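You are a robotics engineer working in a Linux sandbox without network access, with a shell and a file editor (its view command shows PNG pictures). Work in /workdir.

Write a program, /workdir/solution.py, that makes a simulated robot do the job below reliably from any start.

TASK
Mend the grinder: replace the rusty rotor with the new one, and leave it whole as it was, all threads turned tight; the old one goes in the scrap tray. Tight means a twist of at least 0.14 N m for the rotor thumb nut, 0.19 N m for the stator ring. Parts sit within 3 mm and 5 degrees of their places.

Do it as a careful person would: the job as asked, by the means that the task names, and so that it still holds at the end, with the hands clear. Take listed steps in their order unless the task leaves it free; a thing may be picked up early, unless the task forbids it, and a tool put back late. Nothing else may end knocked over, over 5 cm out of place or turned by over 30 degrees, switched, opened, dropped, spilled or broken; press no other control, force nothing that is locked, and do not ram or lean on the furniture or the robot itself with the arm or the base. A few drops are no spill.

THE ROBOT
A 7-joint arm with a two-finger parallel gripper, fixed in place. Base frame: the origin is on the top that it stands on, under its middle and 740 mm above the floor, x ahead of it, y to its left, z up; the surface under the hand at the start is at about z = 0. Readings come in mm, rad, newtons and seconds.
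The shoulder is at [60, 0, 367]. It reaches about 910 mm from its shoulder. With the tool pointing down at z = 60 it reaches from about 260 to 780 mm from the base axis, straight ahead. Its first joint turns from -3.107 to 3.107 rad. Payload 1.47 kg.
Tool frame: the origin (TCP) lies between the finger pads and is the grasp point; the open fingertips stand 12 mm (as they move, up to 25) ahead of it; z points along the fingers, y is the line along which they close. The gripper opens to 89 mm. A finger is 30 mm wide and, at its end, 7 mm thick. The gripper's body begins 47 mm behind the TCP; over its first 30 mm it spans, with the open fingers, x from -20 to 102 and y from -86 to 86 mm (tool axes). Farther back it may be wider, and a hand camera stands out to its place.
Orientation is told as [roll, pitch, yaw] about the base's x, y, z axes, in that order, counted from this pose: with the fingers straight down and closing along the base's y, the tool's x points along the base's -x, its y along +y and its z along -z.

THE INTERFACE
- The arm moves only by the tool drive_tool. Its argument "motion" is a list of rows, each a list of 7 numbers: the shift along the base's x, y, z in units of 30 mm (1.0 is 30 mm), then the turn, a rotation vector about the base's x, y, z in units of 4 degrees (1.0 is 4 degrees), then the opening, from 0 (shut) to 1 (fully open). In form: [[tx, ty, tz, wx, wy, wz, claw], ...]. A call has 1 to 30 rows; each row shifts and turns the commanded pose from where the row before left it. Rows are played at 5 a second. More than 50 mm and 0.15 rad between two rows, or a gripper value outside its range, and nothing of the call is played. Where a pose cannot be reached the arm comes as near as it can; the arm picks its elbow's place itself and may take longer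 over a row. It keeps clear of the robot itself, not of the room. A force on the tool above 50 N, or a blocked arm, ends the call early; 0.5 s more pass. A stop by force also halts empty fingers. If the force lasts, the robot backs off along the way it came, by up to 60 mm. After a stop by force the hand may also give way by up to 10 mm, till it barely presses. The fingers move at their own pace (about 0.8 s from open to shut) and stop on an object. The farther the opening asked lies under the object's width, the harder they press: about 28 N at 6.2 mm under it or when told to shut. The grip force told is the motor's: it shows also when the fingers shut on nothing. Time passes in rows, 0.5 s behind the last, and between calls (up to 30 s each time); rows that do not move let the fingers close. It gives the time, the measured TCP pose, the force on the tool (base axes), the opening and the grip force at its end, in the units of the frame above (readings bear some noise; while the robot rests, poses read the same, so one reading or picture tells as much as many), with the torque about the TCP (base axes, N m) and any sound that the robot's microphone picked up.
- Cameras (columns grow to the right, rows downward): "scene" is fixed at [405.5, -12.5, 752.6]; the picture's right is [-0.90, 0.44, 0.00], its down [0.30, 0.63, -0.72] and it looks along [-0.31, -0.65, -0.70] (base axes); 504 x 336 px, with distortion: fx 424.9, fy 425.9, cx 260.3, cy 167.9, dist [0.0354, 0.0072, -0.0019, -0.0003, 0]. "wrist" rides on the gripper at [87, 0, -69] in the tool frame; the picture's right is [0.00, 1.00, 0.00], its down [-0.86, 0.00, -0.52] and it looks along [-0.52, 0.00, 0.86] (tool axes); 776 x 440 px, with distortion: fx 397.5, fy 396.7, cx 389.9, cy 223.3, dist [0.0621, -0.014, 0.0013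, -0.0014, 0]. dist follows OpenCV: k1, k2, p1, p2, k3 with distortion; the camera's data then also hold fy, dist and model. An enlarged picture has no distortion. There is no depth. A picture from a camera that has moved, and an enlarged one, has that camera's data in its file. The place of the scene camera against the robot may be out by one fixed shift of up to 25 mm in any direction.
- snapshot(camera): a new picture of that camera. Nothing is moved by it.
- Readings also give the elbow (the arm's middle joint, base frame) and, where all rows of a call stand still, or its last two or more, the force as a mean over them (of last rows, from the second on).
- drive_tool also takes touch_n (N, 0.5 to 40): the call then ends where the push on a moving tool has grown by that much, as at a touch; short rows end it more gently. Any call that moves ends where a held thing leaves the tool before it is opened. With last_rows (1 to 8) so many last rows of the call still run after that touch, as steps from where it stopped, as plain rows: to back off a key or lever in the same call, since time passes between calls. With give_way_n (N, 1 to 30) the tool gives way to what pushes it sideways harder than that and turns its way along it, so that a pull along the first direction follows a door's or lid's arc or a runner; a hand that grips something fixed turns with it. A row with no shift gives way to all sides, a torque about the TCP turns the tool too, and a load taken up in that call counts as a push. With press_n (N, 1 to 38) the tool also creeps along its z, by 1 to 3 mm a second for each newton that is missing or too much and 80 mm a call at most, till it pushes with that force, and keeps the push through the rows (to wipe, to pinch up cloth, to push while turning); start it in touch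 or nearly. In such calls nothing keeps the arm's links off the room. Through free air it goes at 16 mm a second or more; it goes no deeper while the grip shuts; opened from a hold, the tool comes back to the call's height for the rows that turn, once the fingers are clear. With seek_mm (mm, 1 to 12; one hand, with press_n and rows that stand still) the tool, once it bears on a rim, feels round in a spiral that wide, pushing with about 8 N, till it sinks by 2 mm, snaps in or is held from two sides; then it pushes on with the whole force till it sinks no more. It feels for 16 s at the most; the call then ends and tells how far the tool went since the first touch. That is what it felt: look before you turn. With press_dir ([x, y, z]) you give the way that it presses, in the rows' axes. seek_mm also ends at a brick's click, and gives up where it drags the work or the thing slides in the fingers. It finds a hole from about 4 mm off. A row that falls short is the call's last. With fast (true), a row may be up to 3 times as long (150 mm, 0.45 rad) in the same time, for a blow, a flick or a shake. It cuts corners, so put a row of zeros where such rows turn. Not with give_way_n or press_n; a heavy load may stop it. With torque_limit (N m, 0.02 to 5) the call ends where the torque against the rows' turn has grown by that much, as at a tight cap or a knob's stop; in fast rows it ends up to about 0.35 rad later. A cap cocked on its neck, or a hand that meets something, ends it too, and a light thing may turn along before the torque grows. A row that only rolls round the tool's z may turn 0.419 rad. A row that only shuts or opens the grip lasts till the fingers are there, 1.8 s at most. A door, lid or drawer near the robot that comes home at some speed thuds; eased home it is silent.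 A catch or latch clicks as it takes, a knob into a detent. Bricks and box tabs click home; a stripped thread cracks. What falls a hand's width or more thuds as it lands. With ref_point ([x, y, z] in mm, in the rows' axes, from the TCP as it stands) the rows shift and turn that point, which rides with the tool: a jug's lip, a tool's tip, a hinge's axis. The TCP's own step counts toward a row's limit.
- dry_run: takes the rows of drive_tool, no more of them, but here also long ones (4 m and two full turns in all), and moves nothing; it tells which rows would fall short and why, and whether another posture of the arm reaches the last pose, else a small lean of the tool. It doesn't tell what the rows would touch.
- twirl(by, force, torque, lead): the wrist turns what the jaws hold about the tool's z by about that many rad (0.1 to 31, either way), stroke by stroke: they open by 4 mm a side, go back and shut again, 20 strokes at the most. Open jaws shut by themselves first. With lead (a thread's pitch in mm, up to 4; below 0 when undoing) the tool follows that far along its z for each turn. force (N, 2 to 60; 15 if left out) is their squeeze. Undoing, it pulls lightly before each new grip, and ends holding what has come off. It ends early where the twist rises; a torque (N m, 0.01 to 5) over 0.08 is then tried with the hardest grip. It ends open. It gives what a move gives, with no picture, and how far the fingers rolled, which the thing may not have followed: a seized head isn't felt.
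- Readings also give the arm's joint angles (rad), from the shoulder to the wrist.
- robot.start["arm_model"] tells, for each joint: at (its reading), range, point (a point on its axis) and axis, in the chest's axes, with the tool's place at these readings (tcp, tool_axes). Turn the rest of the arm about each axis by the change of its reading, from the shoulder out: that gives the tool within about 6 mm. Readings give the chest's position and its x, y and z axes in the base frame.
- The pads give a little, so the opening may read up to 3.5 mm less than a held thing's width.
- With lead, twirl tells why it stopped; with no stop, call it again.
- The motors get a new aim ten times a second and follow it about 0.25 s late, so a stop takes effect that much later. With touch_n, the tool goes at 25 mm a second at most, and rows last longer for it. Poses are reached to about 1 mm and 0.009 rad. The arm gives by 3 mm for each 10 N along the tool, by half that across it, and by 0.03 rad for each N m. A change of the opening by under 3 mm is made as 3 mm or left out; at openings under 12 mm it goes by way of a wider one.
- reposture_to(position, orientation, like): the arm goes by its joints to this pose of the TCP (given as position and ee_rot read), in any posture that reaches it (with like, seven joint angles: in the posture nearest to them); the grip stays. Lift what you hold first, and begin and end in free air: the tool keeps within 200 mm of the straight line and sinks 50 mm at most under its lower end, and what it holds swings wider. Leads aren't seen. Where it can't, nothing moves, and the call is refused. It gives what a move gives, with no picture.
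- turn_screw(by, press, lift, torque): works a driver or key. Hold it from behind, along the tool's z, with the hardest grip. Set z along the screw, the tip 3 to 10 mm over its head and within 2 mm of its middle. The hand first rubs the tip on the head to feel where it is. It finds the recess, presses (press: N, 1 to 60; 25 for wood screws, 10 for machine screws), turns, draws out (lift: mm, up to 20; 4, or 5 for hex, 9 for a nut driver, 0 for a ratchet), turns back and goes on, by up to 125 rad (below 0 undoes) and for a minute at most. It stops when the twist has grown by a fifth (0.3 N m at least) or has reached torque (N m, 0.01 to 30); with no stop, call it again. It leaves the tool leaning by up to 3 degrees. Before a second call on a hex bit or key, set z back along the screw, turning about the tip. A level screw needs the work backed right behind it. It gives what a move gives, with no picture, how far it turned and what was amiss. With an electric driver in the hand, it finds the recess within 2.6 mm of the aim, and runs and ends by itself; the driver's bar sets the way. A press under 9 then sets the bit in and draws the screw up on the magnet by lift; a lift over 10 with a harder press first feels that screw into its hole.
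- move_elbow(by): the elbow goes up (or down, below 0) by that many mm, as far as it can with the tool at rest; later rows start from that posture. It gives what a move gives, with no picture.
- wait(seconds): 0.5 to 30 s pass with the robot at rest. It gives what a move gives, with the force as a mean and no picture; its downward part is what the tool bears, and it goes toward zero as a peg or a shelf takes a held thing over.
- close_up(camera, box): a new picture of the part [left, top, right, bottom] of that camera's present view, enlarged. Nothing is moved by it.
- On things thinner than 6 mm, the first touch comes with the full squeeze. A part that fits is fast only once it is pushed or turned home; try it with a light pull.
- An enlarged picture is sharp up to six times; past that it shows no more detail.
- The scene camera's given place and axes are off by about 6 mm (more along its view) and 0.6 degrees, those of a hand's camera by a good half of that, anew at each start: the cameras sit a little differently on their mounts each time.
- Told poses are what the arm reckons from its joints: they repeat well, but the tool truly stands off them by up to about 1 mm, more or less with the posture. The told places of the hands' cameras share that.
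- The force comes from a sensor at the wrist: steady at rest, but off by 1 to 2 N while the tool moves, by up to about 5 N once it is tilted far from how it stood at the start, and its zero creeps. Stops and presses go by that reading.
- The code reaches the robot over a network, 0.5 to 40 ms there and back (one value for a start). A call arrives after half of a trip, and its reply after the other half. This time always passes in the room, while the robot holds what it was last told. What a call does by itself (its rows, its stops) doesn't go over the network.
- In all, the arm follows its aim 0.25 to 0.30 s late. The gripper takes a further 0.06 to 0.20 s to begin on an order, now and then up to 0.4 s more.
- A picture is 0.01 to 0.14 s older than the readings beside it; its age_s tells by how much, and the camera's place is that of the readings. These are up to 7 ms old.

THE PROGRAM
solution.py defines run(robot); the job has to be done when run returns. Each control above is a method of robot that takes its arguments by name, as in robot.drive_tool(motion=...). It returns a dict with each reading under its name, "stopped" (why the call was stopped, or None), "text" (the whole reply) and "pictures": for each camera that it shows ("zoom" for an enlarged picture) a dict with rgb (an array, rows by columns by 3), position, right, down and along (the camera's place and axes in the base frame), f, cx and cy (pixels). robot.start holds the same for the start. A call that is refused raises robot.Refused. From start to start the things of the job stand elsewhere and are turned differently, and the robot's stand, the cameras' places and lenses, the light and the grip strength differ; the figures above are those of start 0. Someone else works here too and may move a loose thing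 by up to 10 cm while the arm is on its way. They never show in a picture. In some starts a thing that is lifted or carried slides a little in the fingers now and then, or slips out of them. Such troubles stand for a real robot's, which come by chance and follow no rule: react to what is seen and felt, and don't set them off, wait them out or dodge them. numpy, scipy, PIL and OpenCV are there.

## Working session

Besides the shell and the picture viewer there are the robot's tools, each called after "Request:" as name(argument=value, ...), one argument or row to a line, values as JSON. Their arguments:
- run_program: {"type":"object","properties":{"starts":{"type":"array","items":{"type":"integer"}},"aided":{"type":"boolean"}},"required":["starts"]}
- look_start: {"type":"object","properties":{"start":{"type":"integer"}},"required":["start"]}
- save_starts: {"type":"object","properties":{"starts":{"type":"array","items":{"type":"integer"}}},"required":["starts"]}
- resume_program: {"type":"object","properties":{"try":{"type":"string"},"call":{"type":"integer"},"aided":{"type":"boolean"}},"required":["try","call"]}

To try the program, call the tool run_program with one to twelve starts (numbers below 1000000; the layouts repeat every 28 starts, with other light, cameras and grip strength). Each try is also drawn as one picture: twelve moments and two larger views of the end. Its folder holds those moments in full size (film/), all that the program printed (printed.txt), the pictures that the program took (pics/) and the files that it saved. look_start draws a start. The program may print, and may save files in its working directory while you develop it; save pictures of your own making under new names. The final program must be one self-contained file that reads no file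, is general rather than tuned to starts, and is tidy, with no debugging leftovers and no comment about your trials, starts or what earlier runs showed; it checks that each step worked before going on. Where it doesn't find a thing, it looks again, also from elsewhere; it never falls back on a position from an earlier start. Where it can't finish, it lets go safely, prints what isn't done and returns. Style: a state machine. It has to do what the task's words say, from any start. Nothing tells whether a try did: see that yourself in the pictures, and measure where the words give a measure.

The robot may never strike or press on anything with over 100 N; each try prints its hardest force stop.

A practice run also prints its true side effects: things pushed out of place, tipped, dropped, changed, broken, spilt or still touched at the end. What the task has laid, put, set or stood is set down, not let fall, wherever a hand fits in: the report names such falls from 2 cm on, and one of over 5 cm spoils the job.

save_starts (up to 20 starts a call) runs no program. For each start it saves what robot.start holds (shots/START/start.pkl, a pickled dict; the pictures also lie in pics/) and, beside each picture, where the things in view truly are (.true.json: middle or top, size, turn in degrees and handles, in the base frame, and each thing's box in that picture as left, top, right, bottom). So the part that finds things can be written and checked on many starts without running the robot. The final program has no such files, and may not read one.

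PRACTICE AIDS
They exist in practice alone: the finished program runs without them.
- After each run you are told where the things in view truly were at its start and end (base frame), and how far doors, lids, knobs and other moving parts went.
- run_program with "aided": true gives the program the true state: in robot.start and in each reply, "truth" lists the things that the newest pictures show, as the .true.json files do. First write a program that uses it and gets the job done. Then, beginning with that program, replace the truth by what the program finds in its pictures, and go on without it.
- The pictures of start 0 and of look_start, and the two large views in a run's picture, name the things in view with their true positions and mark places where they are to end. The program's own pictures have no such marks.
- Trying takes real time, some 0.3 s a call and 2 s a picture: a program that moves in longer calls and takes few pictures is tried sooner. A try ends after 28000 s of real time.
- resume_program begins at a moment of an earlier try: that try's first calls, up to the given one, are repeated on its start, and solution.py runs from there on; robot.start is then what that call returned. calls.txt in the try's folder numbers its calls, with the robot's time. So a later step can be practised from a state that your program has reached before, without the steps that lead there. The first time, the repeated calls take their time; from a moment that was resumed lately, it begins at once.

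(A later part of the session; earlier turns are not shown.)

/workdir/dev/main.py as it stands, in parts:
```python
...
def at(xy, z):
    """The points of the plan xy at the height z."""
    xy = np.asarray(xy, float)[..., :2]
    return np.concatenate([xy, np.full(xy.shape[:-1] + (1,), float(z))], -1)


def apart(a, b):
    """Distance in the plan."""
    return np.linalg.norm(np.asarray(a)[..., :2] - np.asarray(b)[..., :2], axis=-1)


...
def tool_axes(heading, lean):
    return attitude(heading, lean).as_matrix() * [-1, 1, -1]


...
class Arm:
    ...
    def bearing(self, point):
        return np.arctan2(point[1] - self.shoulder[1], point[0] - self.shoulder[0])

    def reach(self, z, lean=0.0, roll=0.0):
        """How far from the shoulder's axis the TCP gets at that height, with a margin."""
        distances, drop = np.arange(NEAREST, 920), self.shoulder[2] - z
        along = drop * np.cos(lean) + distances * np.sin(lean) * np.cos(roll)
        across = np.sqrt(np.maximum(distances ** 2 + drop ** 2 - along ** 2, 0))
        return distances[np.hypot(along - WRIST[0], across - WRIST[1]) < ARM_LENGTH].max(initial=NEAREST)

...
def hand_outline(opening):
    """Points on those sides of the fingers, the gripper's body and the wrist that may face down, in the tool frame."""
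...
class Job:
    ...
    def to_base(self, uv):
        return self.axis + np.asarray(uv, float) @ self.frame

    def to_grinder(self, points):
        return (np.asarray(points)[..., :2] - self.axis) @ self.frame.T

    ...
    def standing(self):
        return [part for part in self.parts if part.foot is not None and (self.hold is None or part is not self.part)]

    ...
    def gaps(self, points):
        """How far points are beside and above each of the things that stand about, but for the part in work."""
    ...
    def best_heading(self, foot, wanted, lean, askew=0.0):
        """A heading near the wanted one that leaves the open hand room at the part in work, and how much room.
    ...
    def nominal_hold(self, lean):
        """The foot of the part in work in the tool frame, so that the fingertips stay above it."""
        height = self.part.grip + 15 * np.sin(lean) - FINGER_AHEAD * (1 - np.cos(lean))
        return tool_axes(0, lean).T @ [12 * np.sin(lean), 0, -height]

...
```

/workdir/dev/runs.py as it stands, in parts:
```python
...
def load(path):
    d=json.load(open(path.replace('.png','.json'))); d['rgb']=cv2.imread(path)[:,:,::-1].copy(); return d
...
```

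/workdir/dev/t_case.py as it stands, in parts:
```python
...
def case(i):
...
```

```bash
cd /workdir && sed -n 880,1300p dev/main.py
```

```text
            bare |= view.shows(GREEN, at(plan, BOARD_Z))
            if self.tray is None:
                self.tray = self.find_tray(view)
            if self.new_rotor.foot is None:
                self.new_rotor.foot = view.find(self.new_rotor, (at(self.arm.aim, BOARD_Z), 260))
            if count > 1 and self.tray is not None and self.new_rotor.foot is not None:
                self.board = plan, cv2.morphologyEx(bare.astype(np.uint8), cv2.MORPH_CLOSE, np.ones((2, 2))) > 0
                return self.begin_step
        raise Stuck('the scrap tray was not found' if self.tray is None else 'the new rotor was not found')

    # ------------------------------------------------------------ states: taking a part

    def begin_step(self):
        if not self.steps:
            return self.finish
        return self.look_at_tray if self.steps[0][1] == 'tray' else self.locate

    def look_at_tray(self):
        tray = self.find_tray(self.look_from(at(self.tray, 250)))
        if tray is None:
            tray = next((t for t in map(self.find_tray, self.board_views()) if t is not None), None)
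        if tray is None:
            raise Stuck('the scrap tray was not found')
        self.tray = tray
        return self.locate

    def locate(self):
        """Stands the hand over the part and measures its place."""
        arm, part = self.arm, self.part
        for _ in range(3):
            lean = arm.lean_for(part.foot + [0, 0, part.grip]) and arm.lean_for(at(part.foot, 150)) + 0.05
            if self.on_axis(part):
                heading = arm.bearing(self.axis) - (STROKE if part.pitch else 0.0)
            else:
                heading = self.best_heading(part.foot, arm.bearing(self.axis) + (STROKE if part.pitch else 0.0), lean)[0]
            arm.opening = part.opening
            self.fly(part.foot + [0, 0, max(part.grip, part.height) + 75], heading, lean)
            view = self.look()
            foot = self.expect_part(view, 30)
            shift, part.foot = apart(foot, part.foot), foot
            if self.steps[0][1] == 'tray' == self.place_of(part, view):
                return self.check_step
            if shift < 6:
                if foot[2] == part.seat:
                    self.axis = foot[:2]
                return self.grasp
        raise Fault(f'the {part.name} is not where it seemed to be')

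    def misses(self, foot):
        return sum(np.linalg.norm(foot - spot) < 10 for spot in self.missed)

    def find_standing(self, views, place):
        """The foot of the part in work, if two views agree that it stands on the grinder or near that place."""
        part, sightings = self.part, []
        areas = [(at(self.axis, part.seat + rise), 12) for rise in range(0, 13, 2)]
        for area in areas + [(at(place, z), 200) for z in (TABLE_Z, BOARD_Z, TRAY_Z, PLATE_Z)]:
            feet = [foot for view in views if (foot := view.find(part, area)) is not None]
            sightings += [(apart(one, other), (one + other) / 2) for one, other in combinations(feet, 2)]
        for spread, foot in sorted(sightings, key=lambda sighting: sighting[0]):
            on_grinder = foot[2] > PLATE_Z
            missed = self.misses(foot) > on_grinder
            taken = not on_grinder and any(apart(foot, other.foot) < 25 for other in self.others())
            if spread < 6 and not missed and not taken and self.to_grinder(foot)[1] < BACK_OF_BOARD:
                return foot if on_grinder else at(foot, self.floor_at(foot))
        return None

    def find_fallen(self, views, place):
        """The pose in which the part in work lies near that place, checked from close by, or None."""
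        part = self.part
        guesses = [best_pose(views, part, resting_poses(part, points), self.axis)
                   for points in self.resting_places(place, 170)]
        for score, guess in sorted(guesses, key=lambda guess: -guess[0]):
            if score > part.likeness - 0.09:
                near = at(grid(guess, 3, 5.0).reshape(-1, 2), guess[2] - part.underside(guess[5]))
                z = max(self.column_top(self.others()), guess[2] + part.underside(-guess[5])) + 50
                views = list(self.views_round(guess, z))
                score, pose = best_pose(views, part, np.vstack([guess, resting_poses(part, near)]), self.axis)
                if score > part.likeness:
                    return pose
                self.arm.rise_to(250)
        return None

    def search(self):
        """Looks for the part from high up: round the place where it was last, then all along the board."""
        part, (plan, bare) = self.part, self.board
        u, v = self.to_grinder(part.foot)
        along_board = [(other, 45) for other in sorted((-270, -90, 90, 270), key=lambda other: abs(other - u))]
        self.arm.rise_to(250)
        for place in self.to_base([(u, min(v, 80))] + along_board):
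            views = list(self.views_round(place, 250))
            bare |= np.any([view.shows(GREEN, at(plan, BOARD_Z)) for view in views], 0)
            if (foot := self.find_standing(views, place)) is not None:
                part.foot = foot
                return self.locate
            if (pose := self.find_fallen(views, place)) is not None:
                return partial(self.take_fallen, pose)
        if not self.missed:
            raise Stuck(f'the {part.name} was not found')
        self.missed = []
        return self.search

    def grips(self, pose):
        """Ways to take the part in that pose from above: cost, heading, turn from the part's top, TCP and width."""
        part, bearing = self.part, self.arm.bearing(pose)
        yaw, slope = np.arctan2(pose[4], pose[3]), np.hypot(*pose[3:5])
        height, rise, width = part.waist, 8, 2 * part.radius
        if pose[5] > 0.75:
            height, rise, width = part.grip - FINGER_AHEAD, FINGER_AHEAD + 15 * slope, part.width
        across, lengthwise = pose[:3] + pose[3:] * (height - part.height / 2) + [0, 0, rise], pose[:3] + [0, 0, 8]
        across[2], lengthwise[2] = np.maximum([across[2], lengthwise[2]], part.foot[2] + FINGER_AHEAD + 3)
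        if slope < 0.25:
            return [(abs(roll) / 3, bearing - roll, 0.0, across, width) for roll in np.arange(-2.7, 2.8, 0.3)]
        ways = [(0, 0.0, across, width), (1, np.pi, across, width)]
        if slope > 0.9:
            ways += [(2 if slope > 0.98 else 9, askew, lengthwise, part.height) for askew in (-np.pi / 2, np.pi / 2)]
        return [(cost + 3 * abs(off), bearing - np.clip(wrap(bearing - yaw - askew) + off, -2.85, 2.85), askew, aim, width)
                for cost, askew, aim, width in ways for off in (0, -0.2, 0.2)]

    def take_fallen(self, pose):
        """Grips a part that has fallen: across its axis, with the camera at its top end, if there is room."""
        arm, part = self.arm, self.part
        if part is self.nut and pose[5] < 0.75 and pose[3:] @ (*unit(self.top_way), 3) < 0:     # its ends look alike
            pose[3:] *= -1
        part.foot = at(pose, max(pose[2] - part.underside(pose[5]), self.floor_at(pose)))
        if self.steps[0][1] == 'tray' and self.floor_at(pose) == TRAY_Z > part.foot[2] - 5:
            return self.end_step
        self.note(f'the {part.name} does not stand up')
        if pose[5] > 0.99 and part.foot[2] < self.floor_at(pose) + 4 and not self.misses(part.foot):
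            part.foot[2] = self.floor_at(pose)
            return self.locate
        grips = self.grips(pose)
        room = self.clearance(np.array([aim + hand_outline(width + 16) @ tool_axes(heading, 0).T
                                        for _, heading, _, aim, width in grips]))
        costs = [cost + 5 * np.sum(np.cos(np.subtract(self.headings, heading)) > 0.9) for cost, heading, *_ in grips]
        _, heading, askew, aim, width = grips[np.argmin(costs + np.maximum(4 - room, 0))]
        self.headings.append(heading)
        arm.opening, top = width + 16, pose[2] + part.underside(-pose[5])
        self.fly(at(aim, max(top + 70, self.column_top() + 45)), heading)
        self.reach_round(aim, top + 5, width)
        self.tipped = np.arccos(pose[5]), askew
        self.draw_up()
        return self.stand_up

    def stand_up(self):
        """Leans the hand till the tipped part is nearly upright, and lets it settle on the board.

        A part that is held the wrong way for that is laid down where there is room to take it anew.
        """
        arm, part, (tilt, askew) = self.arm, self.part, self.tipped
        lean = 0.0 if askew or tilt < 0.3 else min(tilt, 1.3 if part.radius > 25 else 1.2)
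        foot, heading = self.parking_spot(lean, askew)
        aim, bearing = foot - tool_axes(heading, lean) @ self.nominal_hold(lean), arm.bearing(foot)
        self.carry(aim, bearing - np.clip(wrap(bearing - heading - askew), -2.8, 2.8))
        if lean:
            self.carry(aim, heading, lean)
        if not arm.move_z(BOARD_Z + 15, step=3, touch_n=3) or not self.held():
            raise Fault(f'the {part.name} did not come down on the board')
        self.let_go()
        part.foot, self.top_way = foot, heading
        return self.search

    def grasp(self):
        arm, part = self.arm, self.part
        hold = self.nominal_hold(arm.lean)
        aim = part.foot - tool_axes(arm.heading, arm.lean) @ hold
        self.reach_round(aim, part.foot[2] + part.height, part.width)
        part.turned -= arm.heading
        self.check_hold()
        if abs(self.hold[0] - hold[0]) > 8:
            self.let_go()
            raise Fault(f'the fingers took the {part.name} by its side')
        return self.unscrew if part.pitch and self.on_axis(part) else self.lift

    def turn(self, angle, rate, **limits):
        """Turns the held part along its thread; above 0 undoes it. Tells whether a limit stopped it."""
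        arm, part = self.arm, self.part
        heading, foot = arm.heading, self.held_foot()
        rise = np.array([0, 0, part.pitch / (2 * np.pi)])
        count = int(np.ceil(abs(angle) / min(rate, 1.5 / (abs(self.hold[0]) + 1))))
        turns = np.linspace(0, angle, count + 1)[1:]
        stopped = arm.play([(self.aim_for(foot + t * rise, heading + t), heading + t, 0.0) for t in turns], **limits)
        part.foot = at(self.axis, part.foot[2]) + (arm.heading - heading) * rise
        if not self.held():
            raise Fault(f'the fingers lost the {part.name}')
        return stopped

    def regrip(self, roll):
        """Takes the part on its thread anew, with the wrist at that roll. Tells how much the grip alone twists it."""
        arm, part = self.arm, self.part
        arm.set_opening(part.width + 12)
        arm.raise_elbow()
        self.hold = self.nominal_hold(0.0)
        heading = arm.bearing(self.axis) - roll
        arm.settle(self.aim_for(part.foot, heading), heading, step=1.5, rate=0.41)
        zero = arm.now['ft_torque'][2]
        self.close_on(part.width)
        return float(np.clip(arm.now['ft_torque'][2] - zero, -0.1, 0.1))

    def comes_free(self):
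        """Whether a light pull raises the held part; if not, the hand goes back."""
        arm = self.arm
        aim, z = arm.aim, arm.position[2]
        arm.move_z(aim[2] + 7, step=1.5, touch_n=9)
        if arm.position[2] > z + 4:
            return True
        arm.move(aim)
        return False

    def unscrew(self):
        """Undoes the part stroke by stroke, till a light pull brings it off its thread."""
        arm, part = self.arm, self.part
        thread_end = part.seat + part.thread - 0.5
        while part.foot[2] < thread_end + 2 * part.pitch:
            if part.foot[2] > thread_end and self.comes_free():
                return self.lift
            if arm.roll < 0.5 - STROKE:
                self.regrip(STROKE)
            self.turn(arm.roll + STROKE, 0.41)
        raise Fault(f'the {part.name} does not come off its thread')

    def draw_up(self):
        """Raises the held part gently off what it stands on."""
        arm, part = self.arm, self.part
        clear = self.column_top() + self.hold[2] + 8 if apart(self.held_foot(), self.axis) < 25 else 0
        if arm.move_z(max(clear, arm.aim[2] + 8), step=5, touch_n=15):
            raise Fault(f'the {part.name} sticks')
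        if not self.held():
            raise Fault(f'the fingers lost the {part.name}')

    def lift(self):
        self.draw_up()
        goal = 'board' if self.arm.lean else self.steps[0][1]
        return {'board': self.park, 'tray': self.scrap, 'grinder': self.install}[goal]

    # ------------------------------------------------------------ states: putting a part down

    def lower(self, z):
        """Lowers the held part till it touches, which should be with the TCP at z. Tells how much higher that was."""
        if not self.arm.move_z(z + 8, step=6, touch_n=5):
            self.arm.move_z(z - 6, step=1.5, touch_n=4)
        if not self.held():
            raise Fault(f'the fingers lost the {self.part.name}')
        return self.arm.position[2] - z

    def park(self):
        arm, part = self.arm, self.part
        foot, heading = self.parking_spot(arm.lean)
        self.carry(self.aim_for(foot, heading, arm.lean), heading, arm.lean)
        free = self.floor_shows(self.check_hold(), GREEN, foot, part.radius + np.array([-2, 2]))
        if not free or abs(self.lower(self.aim_for(foot, heading, arm.lean)[2])) > 5:
            raise Fault(f'the {part.name} did not come down on the board')
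        self.let_go()
        part.foot[2] = BOARD_Z
        return self.check_step

    def scrap(self):
        arm, part = self.arm, self.part
        heading = arm.bearing(self.tray)
        foot = at(self.tray - (20 * unit(heading) if arm.lean_for(at(self.tray, 45)) else 0), TRAY_Z)
        lean = arm.lean_for(at(foot, 45))
        aim = foot + [0, 0, self.hold[2] * np.cos(lean) + part.radius * np.sin(lean)]
        self.carry(aim, heading, lean)
        if not self.floor_shows(self.look(), PALE_RED, foot, (35, 45)) or abs(self.lower(aim[2])) > 8:
            raise Fault(f'the {part.name} did not come down in the tray')
        self.let_go(gap=12)
        part.foot[2] = TRAY_Z
        return self.check_step

    def install(self):
        """Brings the part over the spindle and lowers it to its seat, or to the start of its thread."""
        arm, part = self.arm, self.part
        bearing = arm.bearing(self.axis)
        roll = -STROKE if part.pitch else np.clip(wrap(bearing + part.turned), -STROKE, STROKE)
        self.carry(self.aim_for(at(self.axis, part.seat), bearing - roll), bearing - roll)
        self.check_hold()
        aim = self.aim_for(at(self.axis, part.seat + part.thread), arm.heading)
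        arm.settle(at(aim, self.column_top() + self.hold[2] + 6))
        centred = self.lower(aim[2]) < 1.5 or arm.move(arm.aim, press_n=8, seek_mm=4)
        rise = arm.position[2] - aim[2]
        if part is self.nut and rise < -2.5:
            self.tipped = np.pi, 0.0
            raise Fault(f'the {part.name} is upside down and slides over its thread')
        if abs(rise) > 2.5 or not self.held() or (part.pitch and not centred):
            raise Fault(f'the {part.name} did not go into its place')
        if part.pitch:
            return self.screw_on
        self.let_go()
        part.foot = at(self.axis, part.seat)
        return self.check_step

    def screw_on(self):
        """Runs the part down its thread, slowly at the end, till the twist rises."""
        arm, part = self.arm, self.part
        part.foot = at(self.axis, part.seat + part.thread - 1)
        arm.move_z(part.foot[2] + self.hold[2])
        done, length = 0.0, 2 * np.pi * (part.thread - 0.5) / part.pitch
        while done < length + 2 * np.pi:
            if arm.roll > STROKE - 0.3:
                if done < 2.5 * STROKE and self.comes_free():
                    break
                self.regrip(-STROKE)
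            heading, quick = arm.heading, length - 1.5 - done
            angle = min(STROKE - arm.roll, quick if quick > 0.3 else np.inf)
            stopped = self.turn(-angle, 0.41 if quick > 0.3 else 0.12, torque_limit=1.1 * part.twist)
            done += heading - arm.heading
            part.foot[2] = max(part.foot[2], part.seat)
            if stopped:
                if done < length - np.pi:
                    raise Fault(f'the {part.name} binds on its thread')
                return self.tighten
        raise Fault(f'the {part.name} does not take its thread')

    def tighten(self):
        """Turns the part with a new grip till it resists with more than the twist asked for."""
        part = self.part
        for factor in (1.6, 1.6, 1.25):
            part.foot[2] = part.seat
            twist = self.regrip(-0.5)
            if self.turn(-0.9, 0.04, torque_limit=factor * part.twist - twist):
                self.let_go()
                part.foot = at(self.axis, part.seat)
                return self.check_step
        raise Fault(f'the {part.name} does not get tight')

    def check_step(self):
        """Looks whether the part stands where it was put."""
        arm, (part, goal) = self.arm, self.steps[0]
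        arm.settle(arm.within_reach(at(arm.aim, part.foot[2] + max(part.grip, part.height) + 75), arm.heading, arm.lean))
        view = self.look()
        part.foot = foot = self.expect_part(view, 45 if goal == 'tray' else 15)
        if self.place_of(part, view) != goal:
            self.note(f'the {part.name} does not get to the {goal}')
            return self.begin_step
        if goal == 'grinder':
            if apart(foot, self.axis) > 5:
                raise Fault(f'the {part.name} is not seated')
            self.axis = foot[:2]
        return self.end_step

    def end_step(self):
        self.steps.pop(0)
        self.faults, self.missed, self.spots, self.headings = 0, [], [], []
        return self.begin_step

    def finish(self):
        with suppress(Fault):
            self.arm.rise_to(330)
        print('The grinder is whole and tight with its new rotor; the rusty one lies in the scrap tray.')

    # ------------------------------------------------------------ states: when something goes wrong

    def note(self, fault):
        """Counts a fault of the present step. A held part gets a few more chances to be put down."""
        self.faults += 1
        if self.faults > TRIES + (0 if self.hold is None else 3):
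            raise Stuck(fault)

    def after_fault(self, fault):
        self.note(fault)
        return self.find_grinder if self.board is None else self.recover

    def recover(self):
        """Frees the hand, so that the part in work can be taken anew."""
        part = self.part
        if self.hold is None:
            self.missed.append(part.foot)
        if self.hold is None or not self.held():
            self.let_go()
            return self.search
        if part.pitch and apart(self.held_foot(), self.axis) < 5 and not self.comes_free():
            self.let_go()
            part.foot = at(self.axis, np.clip(part.foot[2], part.seat, part.seat + part.thread))
            return self.locate
        self.draw_up()
        return self.park if self.tipped is None else self.stand_up

    def give_up(self, reason):
        """Sets down what the hand holds, draws back and tells what is left to do."""
        try:
            if self.hold is not None and self.held():
                self.arm.move_z(FINGER_AHEAD, step=3, touch_n=3)
            if self.arm.opening == 0:
                self.let_go()
            self.arm.rise_to(330)
        except (Fault, self.robot.Refused) as fault:
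            print(f'The hand could not draw back: {fault}.')
        print(f'Not finished: {reason}. Still to do:', '; '.join(f'{part.name} to the {goal}' for part, goal in self.steps))


def run(robot):
    Job(robot).run()
```

```bash
cd /workdir && cat dev/t_case.py && cat build.sh && cat dev/x_inject.py && cat brief.sh && ls runs | tail -20 && python3 - <<'E'
import pickle
S=pickle.load(open('dev/set.pkl','rb'))
for i,c in enumerate(S):
    print(i,{k:(v if k in('run','part','name') else type(v).__name__) for k,v in c.items()} if i==0 else (c.get('run'),c.get('part')))
E
```

```text
import sys,time,pickle; sys.path.insert(0,'dev')
from main import *; from runs import *
import main
SET=pickle.load(open('dev/set.pkl','rb'))
def case(i):
    c=SET[i]; vs=[]
    for f in c['files']:
        p=load(f); p['position']=np.array(p['position'])-c['off']; vs.append(View(p,c['mount']))
    job=Job.__new__(Job); d=dict(c['state'])
    job.parts=job.lid,job.hopper,job.ring,job.nut,job.old_rotor,job.new_rotor=grinder_parts()
    for p,(f,t) in zip(job.parts,d.pop('parts')): p.foot,p.turned=f,t
    job.steps=[(job.parts[k],g) for k,g in d.pop('steps')]
    m,b=d.pop('board'); job.board=grid(m,110,4.0),np.unpackbits(b)[:221*221].reshape(221,221)>0
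    d.pop('arm'); job.__dict__.update(d); job.hold=None
    part=[p for p in job.parts if p.name==c['part']][0]
    if job.part is not part: job.steps.insert(0,(part,'board'))
    part.foot=at(c['truth'][0],9)
    return c,vs,job,part
def crop(vs,pt,w=60,size=400):
    ims=[]
    for v in vs:
        c,r,_=v.pixels(np.array(pt,float)); im=cv2.copyMakeBorder(np.uint8(255*(v.rgb[:,:,::-1]/255)**.7),600,600,600,600,0)
        k=int(w*400/np.linalg.norm(v.eye-pt)); x,y=int(np.clip(c,-200,975))+600,int(np.clip(r,-200,640))+600
        ims.append(cv2.resize(im[y-k:y+k,x-k:x+k],(size,size),interpolation=cv2.INTER_CUBIC))
    return np.hstack(ims)
def draw(vs,part,pose,size=400):
    ims=[]
    for v in vs:
        e,s=edge_pieces(part,pose[None],v.eye); c,r,_=v.pixels(e[0].mean(1)[s[0]])
        im=cv2.resize(np.uint8(255*(v.rgb[:,:,::-1]/255)**.7),None,fx=3,fy=3,interpolation=cv2.INTER_CUBIC)
        for x,y in zip(c,r): cv2.circle(im,(int(3*x+1.5),int(3*y+1.5)),2,(0,0,255),-1)
        im=cv2.copyMakeBorder(im,600,600,600,600,0); x,y=int(3*np.clip(c.mean(),0,775))+600,int(3*np.clip(r.mean(),0,439))+600; w=int(min(590,max(np.ptp(c),np.ptp(r))*2))
        ims.append(cv2.resize(im[y-w:y+w,x-w:x+w],(size,size),interpolation=cv2.INTER_AREA))
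    return np.hstack(ims)
#!/bin/bash
# build.sh [extra.py [run call]]
cd /workdir
{ cat dev/main.py; cat dev/names.py; [ -n "$1" ] && cat $1; [ -n "$2" ] && grep "^$3 " runs/$2/states.txt | tail -1 | awk '{print "RESUME=(\"" $2 "\"," $1 ")"}'; cat dev/wrap.py; } > solution.py; python3 -c "import ast;ast.parse(open('solution.py').read())"

# practice experiment: the harness itself opens the fingers somewhere high on a carry
NM={'hopper lid':'hopper lid','hopper':'grinder hopper','stator ring':'stator ring','thumb nut':'rotor thumb nut','rusty rotor':'rusty rotor','new rotor':'new rotor'}
def PRE(job):
    arm=job.arm; rng=np.random.default_rng(int(abs(arm.position).sum()*10)+SEED); follow=arm.follow; done=set()
    def f(poses):
        k=len(job.steps)
        if job.hold is None or k in done or job.faults: return follow(poses)
        done.add(k)
        z=[p[0][2]-job.hold[2] for p in poses]
        ok=[i for i in range(1,len(poses)) if z[i]>70 and max(z[i],z[i-1])>70]
        if not ok or rng.random()>PROB: return follow(poses)
        i=rng.choice(ok); s=rng.random(); a,b=poses[i-1],poses[i]
        follow(poses[:i]+[(a[0]+s*(b[0]-a[0]),b[1],b[2])]*2)
        foot=job.held_foot(); arm.set_opening(job.width+6); arm.move(arm.aim,rest=3)
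        job.look(); t=job.robot.T[NM[job.part.name]]
        _p('DROP',job.part.name,'from',job.to_grinder(foot).round(),round(foot[2]),'to',job.to_grinder(t['centre']).round(),t['centre'][2],'tilt',t['tilt'])
        raise Fault('drop')
    arm.follow=f
SEED=1; PROB=0.6
#!/bin/bash
# brief.sh run from to
awk -v a=$2 -v b=$3 '/^#[0-9]+ /{n=substr($1,2)+0; c=$0} /^ +~/{l=$0; sub(/ yaw.*/,"",l); sub(/^ +/,"",l)} n>=a&&n<=b{ if(/^DROP/||/^== take_f/||/parking_spot/) print n, substr($0,1,105); if(/^== after_f/&&!/drop$/){split(c,q,"]"); print n, substr($0,16,85), "@", substr(q[1],index(q[1],"[")) "]", l} }' runs/$1/log.txt
032_start15
032_start16
032_start18
032_start19
033_start15
033_start18
033_start19
033_start20
034_start15
034_start16
034_start18
034_start19
034_start20
034_start21
035_start19
036_start23
036_start24
036_start25
036_start26
036_start27
0 {'run': '036_start25', 'part': 'stator ring', 'close': 'bool', 'calls': 'list', 'files': 'list', 'mount': 'ndarray', 'off': 'ndarray', 'truth': 'tuple', 'state': 'dict', 'old': 'str', 'T': 'dict'}
1 ('036_start25', 'stator ring')
2 ('036_start25', 'stator ring')
3 ('036_start25', 'stator ring')
4 ('036_start24', 'hopper')
5 ('036_start24', 'hopper')
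6 ('036_start24', 'thumb nut')
7 ('036_start24', 'thumb nut')
8 ('036_start24', 'thumb nut')
9 ('036_start24', 'thumb nut')
10 ('036_start24', 'thumb nut')
11 ('036_start24', 'thumb nut')
12 ('036_start24', 'thumb nut')
13 ('036_start24', 'thumb nut')
14 ('036_start24', 'thumb nut')
15 ('036_start24', 'thumb nut')
16 ('036_start24', 'thumb nut')
17 ('036_start24', 'thumb nut')
18 ('036_start24', 'thumb nut')
19 ('036_start24', 'thumb nut')
20 ('036_start24', 'thumb nut')
21 ('036_start24', 'thumb nut')
22 ('036_start24', 'thumb nut')
23 ('036_start24', 'thumb nut')
24 ('036_start24', 'thumb nut')
25 ('036_start24', 'thumb nut')
26 ('036_start24', 'thumb nut')
27 ('036_start24', 'thumb nut')
28 ('036_start24', 'thumb nut')
29 ('036_start24', 'thumb nut')
30 ('036_start27', 'stator ring')
31 ('036_start27', 'stator ring')
32 ('036_start27', 'stator ring')
33 ('036_start27', 'stator ring')
34 ('036_start27', 'new rotor')
35 ('036_start27', 'new rotor')
36 ('036_start27', 'thumb nut')
37 ('036_start27', 'thumb nut')
38 ('036_start27', 'thumb nut')
39 ('036_start27', 'thumb nut')
40 ('036_start27', 'thumb nut')
41 ('036_start27', 'thumb nut')
42 ('036_start27', 'thumb nut')
43 ('036_start27', 'thumb nut')
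44 ('036_start27', 'thumb nut')
45 ('036_start27', 'thumb nut')
46 ('036_start27', 'thumb nut')
47 ('036_start27', 'thumb nut')
48 ('036_start27', 'thumb nut')
49 ('036_start27', 'thumb nut')
50 ('036_start27', 'thumb nut')
51 ('036_start27', 'thumb nut')
52 ('036_start27', 'thumb nut')
53 ('036_start27', 'thumb nut')
54 ('036_start27', 'thumb nut')
55 ('036_start27', 'thumb nut')
```

```bash
cd /workdir && cat dev/wrap.py 2>/dev/null | head -120; ls dev
```

```text
# ======== development wrapper (not part of the final program) ========
import traceback as _tb, time as _time
_LOG=open('log.txt','w')
def _p(*a):
    print(*a,file=_LOG); _LOG.flush()
_STD=('t','position','ee_rot','force','ft_torque','grip_width','grip_force','joint angles','elbow',"joints allow a turn about the tool's z of",'chest position','chest axes','mean force')
class _Log:
    def __init__(s,robot): s._r=robot; s.start=robot.start; s.Refused=robot.Refused; s.n=0; s.T={}; s.note(robot.start); s.last=robot.start; s.rel={}
    def note(s,r):
        for t in r.get('truth',[]): s.T[t['name']]=t
    def __getattr__(s,name):
        def f(**kw):
            s.n+=1
            try: r=getattr(s._r,name)(**kw)
            except s.Refused as e:
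                _p('#%d REFUSED'%s.n,e); raise
            old=dict(s.T); s.note(r)
            if 'position' in r and name!='snapshot':
                s.last=r
                extra=' | '.join(l for l in r['text'].split('\n') if l.split(':')[0] not in _STD).replace("; the commanded pose now lies on the row's line, as far along as the tool got",'').replace('the force on the tool changed by as much as was asked','touch').replace('; the commanded pose is now the measured one',';M')
                _p('#%d %s%s t%.0f'%(s.n,name[:2],len(kw.get('motion',[])) or '',r['t']),r['position'],r['ee_rot'],'F',r.get('mean force',r['force']),'Tz',r['ft_torque'][2],'j',np.round(r['joint angles'],1).tolist(),'w',r['grip_width'],round(r['grip_force']),extra)
            else: _p('#%d %s'%(s.n,name),kw.get('camera',''),r['text'][:90] if name=='dry_run' else '')
            for k,t in s.T.items():
                if 'centre' in t and k in old and (t['centre'],t['tilt'])!=(old[k]['centre'],old[k]['tilt']):
                    _p('      ~',k,t['centre'],'tilt',t['tilt'],'yaw',t['yaw'],'rel',np.round(np.array(t['centre'])-s.last['position'],1).tolist())
            return r
        return f
def _fmt(x):
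    if isinstance(x,np.ndarray): return str(np.round(x,2).tolist()) if x.size<9 else 'arr'
    if isinstance(x,(tuple,list)): return '('+', '.join(map(_fmt,x))+')'
    if isinstance(x,(float,np.floating)): return '%.2f'%x
    if isinstance(x,Part): return x.name
    return getattr(x,'__name__',None) or (str(x) if isinstance(x,(str,int,bool,np.bool_,type(None),Exception)) else '.')
_EV=[]
def _trace(cls,name,enter=False):
    f=getattr(cls,name)
    def g(self,*a,**k):
        if enter: _p('== %s [%s]'%(name,self.steps[0][0].name if self.steps else ''),*map(_fmt,a))
        if name in('after_fault','give_up') and not (a and str(a[0])=='drop'): _EV.append('%s#%d:%s'%(self.steps[0][0].name if self.steps else '',self.robot.n,str(a[0])[:45] if a else name))
        r=f(self,*a,**k)
        if not enter: _p('   .',name,*map(_fmt,a),'->',_fmt(r),_fmt(self.axis) if name=='update_axis' else _fmt(self.hold) if name=='check_hold' else '')
        return r
    g.__name__=name; setattr(cls,name,g)
for _n in STATES.split():
    if hasattr(Job,_n): _trace(Job,_n,True)
for _n in TRACED.split():
    for _c in (Job,View):
        if hasattr(_c,_n) and not (_c is Job and _n in STATES.split()): _trace(_c,_n)
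_settle=Arm.settle
def _s(self,aim,*a,**k):
    n=self.robot.n; _settle(self,aim,*a,**k); _p('   . settle',self.robot.n-n,_fmt(self.position-aim))
Arm.settle=_s
_ft=best_pose
def best_pose(views,part,poses,ax):
    t=_time.time(); r=_ft(views,part,poses,ax); _p('   . best_pose',part.name,len(poses),_fmt(r),'%.1fs'%(_time.time()-t)); return r
import pickle as _pk, zlib as _z, base64 as _b
def _save(job):
    d={k:getattr(job,k) for k in ('mount','camera_offset','axis','frame','tray','hold','width')}
    d['parts']=[(p.foot,p.turned) for p in job.parts]; d['steps']=[(job.parts.index(p),g) for p,g in job.steps]
    d['board']=(job.board[0][110,110],np.packbits(job.board[1])); d['arm']={k:getattr(job.arm,k) for k in ('aim','heading','lean','opening','shoulder')}
    open('states.txt','a').write('%d %s\n'%(job.robot.n,_b.b64encode(_z.compress(_pk.dumps(d))).decode()))
def _load(job,text,n):
    d=_pk.loads(_z.decompress(_b.b64decode(text))); job.robot.n=n
    for p,(f,t) in zip(job.parts,d.pop('parts')): p.foot,p.turned=f,t
    job.steps=[(job.parts[i],g) for i,g in d.pop('steps')]
    m,b=d.pop('board'); job.board=grid(m,110,4.0),np.unpackbits(b)[:221*221].reshape(221,221)>0
    job.arm.__dict__.update(d.pop('arm')); job.arm.turn=attitude(job.arm.heading,job.arm.lean); job.__dict__.update(d)
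    job.find_grinder=job.begin_step
_bs=Job.begin_step
def _bs2(self): _save(self); return _bs(self)
Job.begin_step=_bs2
def run(robot):
    if 'RESUME' in globals(): robot.start.setdefault('arm_model',{'point':[[60,0,0]]*2})
    robot=_Log(robot); job=Job(robot)
    try:
        if 'RESUME' in globals(): _load(job,*RESUME)
        if 'PRE' in globals(): PRE(job)
        job.run()
    except Exception:
        _p(_tb.format_exc()); print(_tb.format_exc()[-300:])
    _p('MOUNT',job.mount.tolist()); _p('OFFSET',job.camera_offset.tolist()); _p('EVENTS',_EV)
    print('t %.0f'%robot.last['t'],'; '.join(_EV)[:200])
arm1.py
lay.py
lib0.py
log.py
main.py
main_v1.py
main_v2.py
main_v3.py
mount1.npy
mount10.npy
mount12.npy
mount2.npy
mount3.npy
mount4.npy
mount6.npy
names.py
runs.py
set.pkl
t1.py
t2.py
t3.py
t4.py
t5.py
t6.py
t7.py
t8.py
t9.py
t_aim.py
t_all.py
t_band.py
t_bias.py
t_case.py
t_floor.py
t_hold.py
t_set.py
t_share.py
t_slides.py
t_slip.py
t_tip.py
t_turns.py
tip0.py
vis0.py
vis1.py
wrap.py
x_drops.py
x_inject.py
x_lay.py
x_nut.py
x_tight.py
```

```bash
cd /workdir && cat > /tmp/dbg.py <<'E'
exec(open('dev/t_case.py').read())
c,vs,job,part=case(1)
class A(Arm):
    def __init__(s): pass
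job.arm=A(); job.arm.shoulder=c['state']['arm']['shoulder']; job.arm.heading=0; job.width=57; job.hold=np.zeros(3); job.spots=[]
print('axis',job.axis,'shoulder',job.arm.shoulder,job.to_grinder(job.arm.shoulder), 'base',job.to_grinder((0,0)))
for p in job.standing(): print(p.name,job.to_grinder(p.foot).round(),p.foot[2])
print('tray',job.to_grinder(job.tray))
for lean in (1.3,1.0):
  print('lean',lean)
  for v in range(160,-100,-40):
    row=[]
    for u in range(-340,341,40):
        f=at(job.to_base((u,v)),9)
        h,r=job.best_heading(f,0,lean+1e-3)
        row.append('%4.0f/%3.0f'%(r,apart(f,job.arm.shoulder)))
    print(v,' '.join(row))
f=at(job.to_base((200,0)),9)
out=hand_outline(77)
for roll in np.arange(-2,2.1,.5):
    h=job.arm.bearing(f)-roll
    P=f+(out-job.nominal_hold(1.3))@tool_axes(h,1.3).T
    b,a=job.gaps(P); m=np.maximum(b,a); k=np.unravel_index(m.argmin(),m.shape)
    print(round(roll,1),m.min().round(1),k,out[k[1]],b[k].round(),a[k].round(),'minz',P[:,2].min().round())
E
python3 /tmp/dbg.py; ./brief.sh 036_start25 0 2000 | head -40
```

```text
axis [529.36917776 374.27824894] shoulder [6.020e+01 1.000e-01 3.671e+02] [-374.17824894  469.16917776] base [-374.27824894  529.36917776]
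hopper lid [-120.   72.] 9.0
hopper [104. 120.] 9.0
thumb nut [-0. -0.] 93.0
rusty rotor [-0. -0.] 69.0
new rotor [161.  46.] 9.0
tray [-271.51039626   25.50894662]
lean 1.3
160    2/311    0/318    0/330    0/345    0/365    0/388    0/413    0/441    0/470    0/501   -6/533    0/566    0/600    0/635    0/670    0/706 -inf/742 -inf/778
120   14/351    0/357    0/367    0/382    0/400    0/420    0/444    0/470   -3/497   -8/527   -3/557    0/589  -13/622   -1/655    0/689    0/724 -inf/759 -inf/795
80   16/391    0/396    0/406    0/419    0/435    0/454    0/476  -11/500  -11/526  -11/554  -12/583   -8/613   -8/645   -2/677    0/710 -inf/744 -inf/778 -inf/813
40    0/431    0/436    0/444    0/456    0/471    0/489   -8/509  -11/532  -27/556  -11/583  -11/610  -11/640  -16/670  -18/701   -2/733 -inf/766 -inf/799 -inf/833
0    3/470    0/475    0/483    0/494    0/508    0/524  -11/543  -11/565  -11/588  -11/613  -20/639  -11/667   -1/696    0/726 -inf/757 -inf/789 -inf/821 -inf/855
-40   13/510    0/515    0/522    0/532    0/545    3/560  -11/578  -11/598  -20/620  -28/644  -22/669   -9/696   -7/724 -inf/753 -inf/782 -inf/813 -inf/845 -inf/877
-80    7/550    0/554    0/561    0/570    3/582   10/597   -8/614  -11/633  -11/653  -13/676  -21/700  -10/726 -inf/752 -inf/780 -inf/809 -inf/839 -inf/870 -inf/901
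lean 1.0
160    2/311    0/318    0/330    0/345    0/365    0/388    0/413    0/441    0/470    0/501  -10/533    0/566    0/600    0/635    0/670    0/706    0/742 -inf/778
120   14/351    0/357    0/367    0/382    9/400    0/420    0/444    0/470    0/497   -0/527    0/557    0/589   -6/622   -1/655    0/689    0/724 -inf/759 -inf/795
80   14/391    0/396    0/406   10/419   10/435    0/454    0/476  -11/500  -11/526  -11/554  -11/583   -6/613   -8/645    0/677    0/710   12/744 -inf/778 -inf/813
40    0/431    0/436    0/444    0/456   10/471    2/489   -6/509  -11/532  -27/556  -11/583  -11/610  -11/640   -0/670   -2/701    7/733 -inf/766 -inf/799 -inf/833
0    3/470    0/475    0/483    0/494   10/508    6/524   -8/543  -11/565  -11/588  -11/613  -19/639   -8/667    0/696    0/726 -inf/757 -inf/789 -inf/821 -inf/855
-40   10/510    0/515    0/522    0/532   10/545   14/560   -7/578  -11/598  -14/620  -28/644  -19/669   -5/696   12/724 -inf/753 -inf/782 -inf/813 -inf/845 -inf/877
-80   10/550    2/554    2/561    2/570   14/582   19/597   -6/614  -11/633  -11/653  -13/676  -14/700    1/726 -inf/752 -inf/780 -inf/809 -inf/839 -inf/870 -inf/901
-2.0 6.8 (np.int64(36), np.int64(1)) [-15.  -46.5  25. ] 7.0 4.0 minz 13.0
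-1.5 -2.3 (np.int64(37), np.int64(1)) [-15.  -46.5  25. ] -2.0 -9.0 minz 13.0
-1.0 -10.9 (np.int64(4), np.int64(93)) [ -40.          -40.         -151.33333333] -14.0 -11.0 minz 13.0
-0.5 -22.0 (np.int64(5), np.int64(97)) [ -40.    40.  -188.5] -22.0 -50.0 minz 13.0
0.0 -9.7 (np.int64(23), np.int64(93)) [ -40.          -40.         -151.33333333] -10.0 -12.0 minz 13.0
0.5 -13.3 (np.int64(23), np.int64(91)) [ -40.           40.         -114.16666667] -13.0 -22.0 minz 13.0
1.0 0.0 (np.int64(8), np.int64(98)) [ -55.            0.         -225.66666667] 0.0 -7.0 minz 13.0
1.5 -2.3 (np.int64(37), np.int64(7)) [-15.   52.5   0. ] -10.0 -2.0 minz 13.0
2.0 -2.3 (np.int64(37), np.int64(6)) [-15.   46.5  25. ] -2.0 -9.0 minz 13.0
34    . parking_spot 0.00 -> ([425.58, 206.2, 9.0], 0.31) 
38 DROP hopper lid from [-89.  46.] 100 to [-101.   45.] 22.0 tilt 0
58    . parking_spot 0.00 -> ([457.58, 254.2, 9.0], -1.23) 
75    . parking_spot 0.00 -> ([585.58, 206.2, 9.0], 0.67) 
79 DROP hopper from [-52. -24.] 132 to [-170.  -24.] 34.0 tilt 0
100    . parking_spot 0.00 -> ([409.58, 478.2, 9.0], 1.64) 
142    . parking_spot 0.00 -> ([585.58, 222.2, 9.0], 2.10) 
146 DROP stator ring from [-76. -34.] 71 to [-162.   -0.] 38.0 tilt 90
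169 == take_fallen [stator ring] [529.18, 211.16, 38.9, 0.85, -0.52, 0.03]
174 [stator ring] the fingers met something on their way round the stator ring @ [529.9, 211.1, 77.8] ~ stator ring [542.0, 272.0, 37.0] tilt 90
196 == take_fallen [stator ring] [541.68, 272.06, 37.45, -0.27, -0.96, 0.02]
204    . parking_spot 1.30 0.00 -> ([409.58, 30.2, 9.0], 1.09) 
207 [stator ring] stopped in row 3: the arm was blocked (forearm on something outside); t @ [405.0, 23.4, 76.4] ~ stator ring [409.0, 31.0, 74.0] tilt 15
208    . parking_spot 1.30 0.00 -> ([409.58, 30.2, 9.0], 1.09) 
210 [stator ring] stopped in row 11: the arm was blocked (forearm on something outside);  @ [402.9, 22.0, 81.2] ~ stator ring [407.0, 30.0, 77.0] tilt 24
211    . parking_spot 1.30 0.00 -> ([409.58, 30.2, 9.0], 1.09) 
213 [stator ring] stopped in row 10: the arm was blocked (forearm on something outside);  @ [402.1, 22.8, 83.1] ~ stator ring [406.0, 30.0, 73.0] tilt 26
214    . parking_spot 1.30 0.00 -> ([409.58, 30.2, 9.0], 1.09) 
216 [stator ring] stopped in row 10: the arm was blocked (forearm on something outside);  @ [403.6, 22.4, 82.9] ~ stator ring [407.0, 29.0, 73.0] tilt 27
217    . parking_spot 1.30 0.00 -> ([409.58, 30.2, 9.0], 1.09) 
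219 [stator ring] stopped in row 10: the arm was blocked (forearm on something outside);  @ [403.1, 22.6, 83.5] ~ stator ring [407.0, 29.0, 74.0] tilt 28
220    . parking_spot 1.30 0.00 -> ([409.58, 30.2, 9.0], 1.09) 
222 [stator ring] stopped in row 10: the arm was blocked (forearm on something outside);  @ [400.7, 26.8, 83.6] ~ stator ring [404.0, 34.0, 74.0] tilt 27
223    . parking_spot 1.30 0.00 -> ([409.58, 30.2, 9.0], 1.09) 
225 [stator ring] stopped in row 10: the arm was blocked (forearm on something outside);  @ [403.0, 21.7, 83.5] ~ stator ring [407.0, 29.0, 74.0] tilt 28
226    . parking_spot 1.30 0.00 -> ([409.58, 30.2, 9.0], 1.09) 
228 [stator ring] stopped in row 10: the arm was blocked (forearm on something outside);  @ [402.2, 23.3, 83.1] ~ stator ring [406.0, 30.0, 73.0] tilt 29
229    . parking_spot 1.30 0.00 -> ([409.58, 30.2, 9.0], 1.09) 
231 [stator ring] stopped in row 10: the arm was blocked (forearm on something outside);  @ [402.8, 23.1, 82.9] ~ stator ring [406.0, 30.0, 73.0] tilt 29
232    . parking_spot 1.30 0.00 -> ([409.58, 30.2, 9.0], 1.09) 
234 [stator ring] stopped in row 10: the arm was blocked (forearm on something outside);  @ [402.6, 22.3, 82.3] ~ stator ring [405.0, 27.0, 69.0] tilt 31
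235    . parking_spot 1.30 0.00 -> ([409.58, 30.2, 9.0], 1.09) 
237 [stator ring] stopped in row 10: the arm was blocked (forearm on something outside);  @ [402.3, 23.5, 83.2] ~ stator ring [404.0, 28.0, 67.0] tilt 30
238    . parking_spot 1.30 0.00 -> ([409.58, 30.2, 9.0], 1.09) 
240 [stator ring] stopped in row 10: the arm was blocked (forearm on something outside);  @ [402.2, 23.8, 82.6] ~ stator ring [404.0, 28.0, 67.0] tilt 30
```

```bash
cd /workdir && ls shots | head -40 | tr '\n' ' '; python3 - <<'E'
import json,glob,numpy as np
for s in range(28):
    T={}
    for f in glob.glob(f'shots/{s}/pics/*.true.json'):
        d=json.load(open(f)); 
        d=d if isinstance(d,list) else d.get('things',d)
        for t in d: T[t['name']]=t
    if s==0:
        for k,t in T.items(): print(k,{a:b for a,b in t.items() if a not in('name','box')})
E
```

```text
0 1 10 11 12 13 14 15 16 17 18 19 2 20 21 22 23 24 25 26 27 3 4 5 6 7 8 9 new rotor {'centre': [171.0, -402.0, 21.0], 'size': [40.0, 40.0, 24.0], 'yaw': -9.0, 'tilt': 0, 'foot_top_z': [9.0, 33.0]}
grinder hopper {'centre': [230.0, -525.0, 134.0], 'size': [58.0, 58.0, 50.0], 'yaw': 90.0, 'tilt': 0, 'foot_top_z': [109.0, 159.0]}
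hopper lid {'centre': [230.0, -525.0, 165.0], 'size': [59.0, 59.0, 26.0], 'yaw': 90.0, 'tilt': 0, 'foot_top_z': [152.0, 178.0]}
stator ring {'centre': [230.0, -525.0, 89.0], 'size': [58.0, 58.0, 60.0], 'yaw': 90.0, 'tilt': 0, 'foot_top_z': [59.0, 119.0]}
scrap {'top': [205.0, -795.0, 13.0], 'size': [104.0, 104.0], 'yaw': 90.0}
grinder leaflet {'centre': [-176.0, -641.0, 133.0], 'size': [420.0, 193.0, 265.0], 'yaw': 107.0, 'tilt': 0, 'foot_top_z': [0.0, 265.0]}
```

View /workdir/start0/pics/000_scene.png

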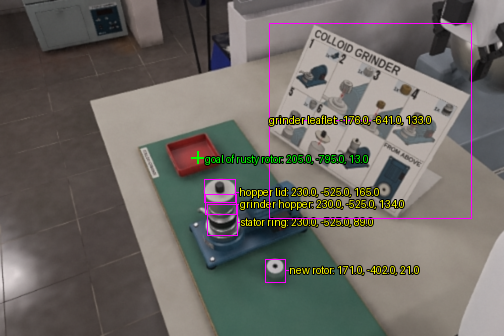

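```bash
cd /workdir && python3 - <<'E'
import json,glob,numpy as np
for s in range(28):
    T={}
    for f in glob.glob(f'shots/{s}/pics/*.true.json'):
        d=json.load(open(f)); 
        d=d if isinstance(d,list) else d.get('things',d)
        for t in d: T[t['name']]=t
    ax=np.array(T['hopper lid']['centre'][:2]); 
    if 'scrap' not in T: print(s,'no tray',list(T)); continue
    y=np.radians(T['scrap']['yaw']); 
    tr=np.array(T['scrap']['top'][:2])-ax
    for k in range(4):
        a=y+k*np.pi/2; F=np.array([[np.cos(a),np.sin(a)],[-np.sin(a),np.cos(a)]])
        if (F@tr)[0]<-200: break
    L=T.get('grinder leaflet')
    print(s,'axis',ax,'d',np.hypot(ax[0]-60,ax[1]).round(),'base',(F@-ax).round(),'leaflet',None if L is None else ((F@(np.array(L['centre'][:2])-ax)).round(),round((L['yaw']-np.degrees(a)+90)%180-90)),[k for k in T if k not in('new rotor','grinder hopper','hopper lid','stator ring','scrap','grinder leaflet')])
E
```

```text
0 axis [ 230. -525.] d 552.0 base [525. 230.] leaflet (array([-116.,  406.]), 17) []
1 axis [ 330. -525.] d 590.0 base [525. 330.] leaflet (array([ 52., 325.]), 5) ['colloid grinder', 'grinder kit board']
2 axis [ 280. -475.] d 523.0 base [475. 280.] leaflet None []
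3 axis [ 330. -525.] d 590.0 base [525. 330.] leaflet None []
4 axis [ 325. -480.] d 548.0 base [-325.  480.] leaflet (array([ 20., 356.]), 10) ['colloid grinder', 'scrap tray', 'grinder kit board']
5 axis [ 380. -425.] d 532.0 base [425. 380.] leaflet (array([-26., 355.]), -15) []
6 axis [ 330. -525.] d 590.0 base [525. 330.] leaflet (array([ 47., 370.]), 17) ['colloid grinder']
7 axis [ 230. -525.] d 552.0 base [525. 230.] leaflet (array([-73., 334.]), 1) []
8 axis [ 569. -110.] d 521.0 base [-325.  480.] leaflet None ['scrap tray', 'colloid grinder']
9 axis [ 375. -530.] d 617.0 base [-375.  530.] leaflet (array([ 30., 362.]), -10) []
10 axis [ 330. -475.] d 546.0 base [475. 330.] leaflet None []
11 axis [ 180. -525.] d 539.0 base [525. 180.] leaflet None ['colloid grinder']
12 axis [580. 425.] d 672.0 base [-425.  580.] leaflet (array([-58., 375.]), 2) []
13 axis [ 230. -525.] d 552.0 base [525. 230.] leaflet (array([-84., 376.]), -12) ['colloid grinder', 'grinder kit board']
14 axis [ 380. -425.] d 532.0 base [425. 380.] leaflet None ['colloid grinder', 'grinder kit board']
15 axis [ 280. -475.] d 523.0 base [475. 280.] leaflet None []
16 axis [425. 330.] d 492.0 base [425. 330.] leaflet (array([-35., 362.]), 7) ['colloid grinder', 'grinder kit board']
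17 axis [ 286. -534.] d 580.0 base [175. 580.] leaflet (array([ 99., 327.]), 2) ['colloid grinder', 'grinder kit board']
18 axis [ 280. -475.] d 523.0 base [475. 280.] leaflet None ['colloid grinder', 'grinder kit board']
19 axis [534. -67.] d 479.0 base [425. 330.] leaflet None ['colloid grinder', 'grinder kit board']
20 axis [ 640. -103.] d 589.0 base [525. 380.] leaflet None ['colloid grinder']
21 axis [180. 569.] d 582.0 base [-275.  530.] leaflet None ['scrap tray']
22 axis [569.  32.] d 510.0 base [-425.  380.] leaflet (array([ 19., 353.]), 7) ['colloid grinder']
23 axis [ 640. -103.] d 589.0 base [525. 380.] leaflet (array([ 10., 392.]), 20) ['colloid grinder']
24 axis [ 286. -534.] d 580.0 base [175. 580.] leaflet (array([  2., 310.]), 1) ['colloid grinder', 'scrap tray', 'grinder kit board']
25 axis [530. 375.] d 601.0 base [-375.  530.] leaflet (array([ 38., 345.]), -7) ['colloid grinder', 'grinder kit board', 'scrap tray']
26 axis [425. 330.] d 492.0 base [425. 330.] leaflet (array([-10., 404.]), -5) ['colloid grinder', 'grinder kit board']
27 axis [ 330. -475.] d 546.0 base [475. 330.] leaflet (array([ 11., 361.]), -16) ['colloid grinder', 'grinder kit board']
```

```bash
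cd /workdir && cat >> /tmp/dbg.py <<'E'
print()
for uv in ((-180,-40),(-260,-60),(240,-40),(240,120)):
  f=at(job.to_base(uv),9); print(uv,apart(f,job.arm.shoulder))
  for roll in (-2,-1.5,-1,1,1.5,2):
    h=job.arm.bearing(f)-roll; s=''
    for lean in (1.3,0):
        P=f+(out-job.nominal_hold(lean))@tool_axes(h,lean).T
        b,a=job.gaps(P); m=np.maximum(b,a); k=np.unravel_index(m.argmin(),m.shape)
        s+=' | %5.1f blk %d pt %s'%(m.min(),k[0],out[k[1]].round())
    print(roll,job.arm.reach(60,1.3,roll),s)
E
python3 /tmp/dbg.py | tail -29
```

```text
(-180, -40) 544.9389359737913
-2 521.0  |   0.0 blk 6 pt [-15. -52.   0.] |   0.0 blk 6 pt [-15. -38.  25.]
-1.5 643.0  |   0.0 blk 6 pt [-40. -40. -77.] |   6.7 blk 6 pt [-15. -46.  25.]
-1 763.0  |   0.0 blk 6 pt [-55.   0. -77.] |  27.7 blk 6 pt [-15. -38.  25.]
1 763.0  |   0.0 blk 1 pt [ -40.  -40. -188.] |   0.0 blk 6 pt [15. 38. 25.]
1.5 643.0  | -18.0 blk 5 pt [ -40.  -40. -151.] |   1.3 blk 6 pt [15. 46. 25.]
2 521.0  | -15.4 blk 5 pt [ -40.   40. -151.] |  22.0 blk 6 pt [15. 38. 25.]
(-260, -60) 541.3471078888979
-2 521.0  |   0.0 blk 6 pt [-15. -38.  25.] |   0.0 blk 6 pt [ 15. -38.  25.]
-1.5 643.0  |   0.0 blk 6 pt [-15. -38.  25.] |   0.0 blk 6 pt [-15. -38.  25.]
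-1 763.0  |   0.0 blk 6 pt [-15. -38.  25.] |   0.0 blk 6 pt [-15. -38.  25.]
1 763.0  |  -5.5 blk 5 pt [   0. -120. -210.] |   0.0 blk 6 pt [-15.  38.  25.]
1.5 643.0  | -10.0 blk 5 pt [ -55.    0. -263.] |   0.0 blk 6 pt [-15.  38.  25.]
2 521.0  |  -2.3 blk 5 pt [   0.  120. -210.] |   0.0 blk 6 pt [-15.  38.  25.]
(240, -40) 797.7895543639501
-2 521.0  |  49.8 blk 36 pt [ 15. -46.  25.] |  45.3 blk 37 pt [ 15. -60. -20.]
-1.5 643.0  |  46.1 blk 36 pt [ 15. -52.   0.] |  40.7 blk 37 pt [ 15. -60. -20.]
-1 763.0  |  -5.7 blk 5 pt [   0. -120. -210.] |  41.0 blk 37 pt [-15. -60. -20.]
1 763.0  |   0.0 blk 9 pt [ -55.    0. -300.] |  49.0 blk 36 pt [-15.  60. -20.]
1.5 643.0  |   0.0 blk 9 pt [   0.  120. -300.] |  38.8 blk 37 pt [-15.  60. -20.]
2 521.0  |  47.8 blk 36 pt [15. 46. 25.] |  38.9 blk 37 pt [ 15.  60. -20.]
(240, 120) 706.494186932907
-2 521.0  |   5.4 blk 37 pt [-20. -64. -47.] |   6.1 blk 9 pt [115. -50. -77.]
-1.5 643.0  |  -5.7 blk 5 pt [   0. -120. -210.] |   0.0 blk 9 pt [102. -86. -47.]
-1 763.0  | -17.6 blk 5 pt [ -55.    0. -263.] |   1.5 blk 9 pt [102. -86. -47.]
1 763.0  |   0.0 blk 8 pt [-55.   0. -77.] |  33.9 blk 23 pt [-15.  74. -35.]
1.5 643.0  |   0.0 blk 8 pt [-20.  86. -47.] |  36.0 blk 8 pt [-20.  86. -47.]
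2 521.0  |   0.0 blk 8 pt [-20.  86. -47.] |  24.0 blk 8 pt [-15.  74. -35.]
```

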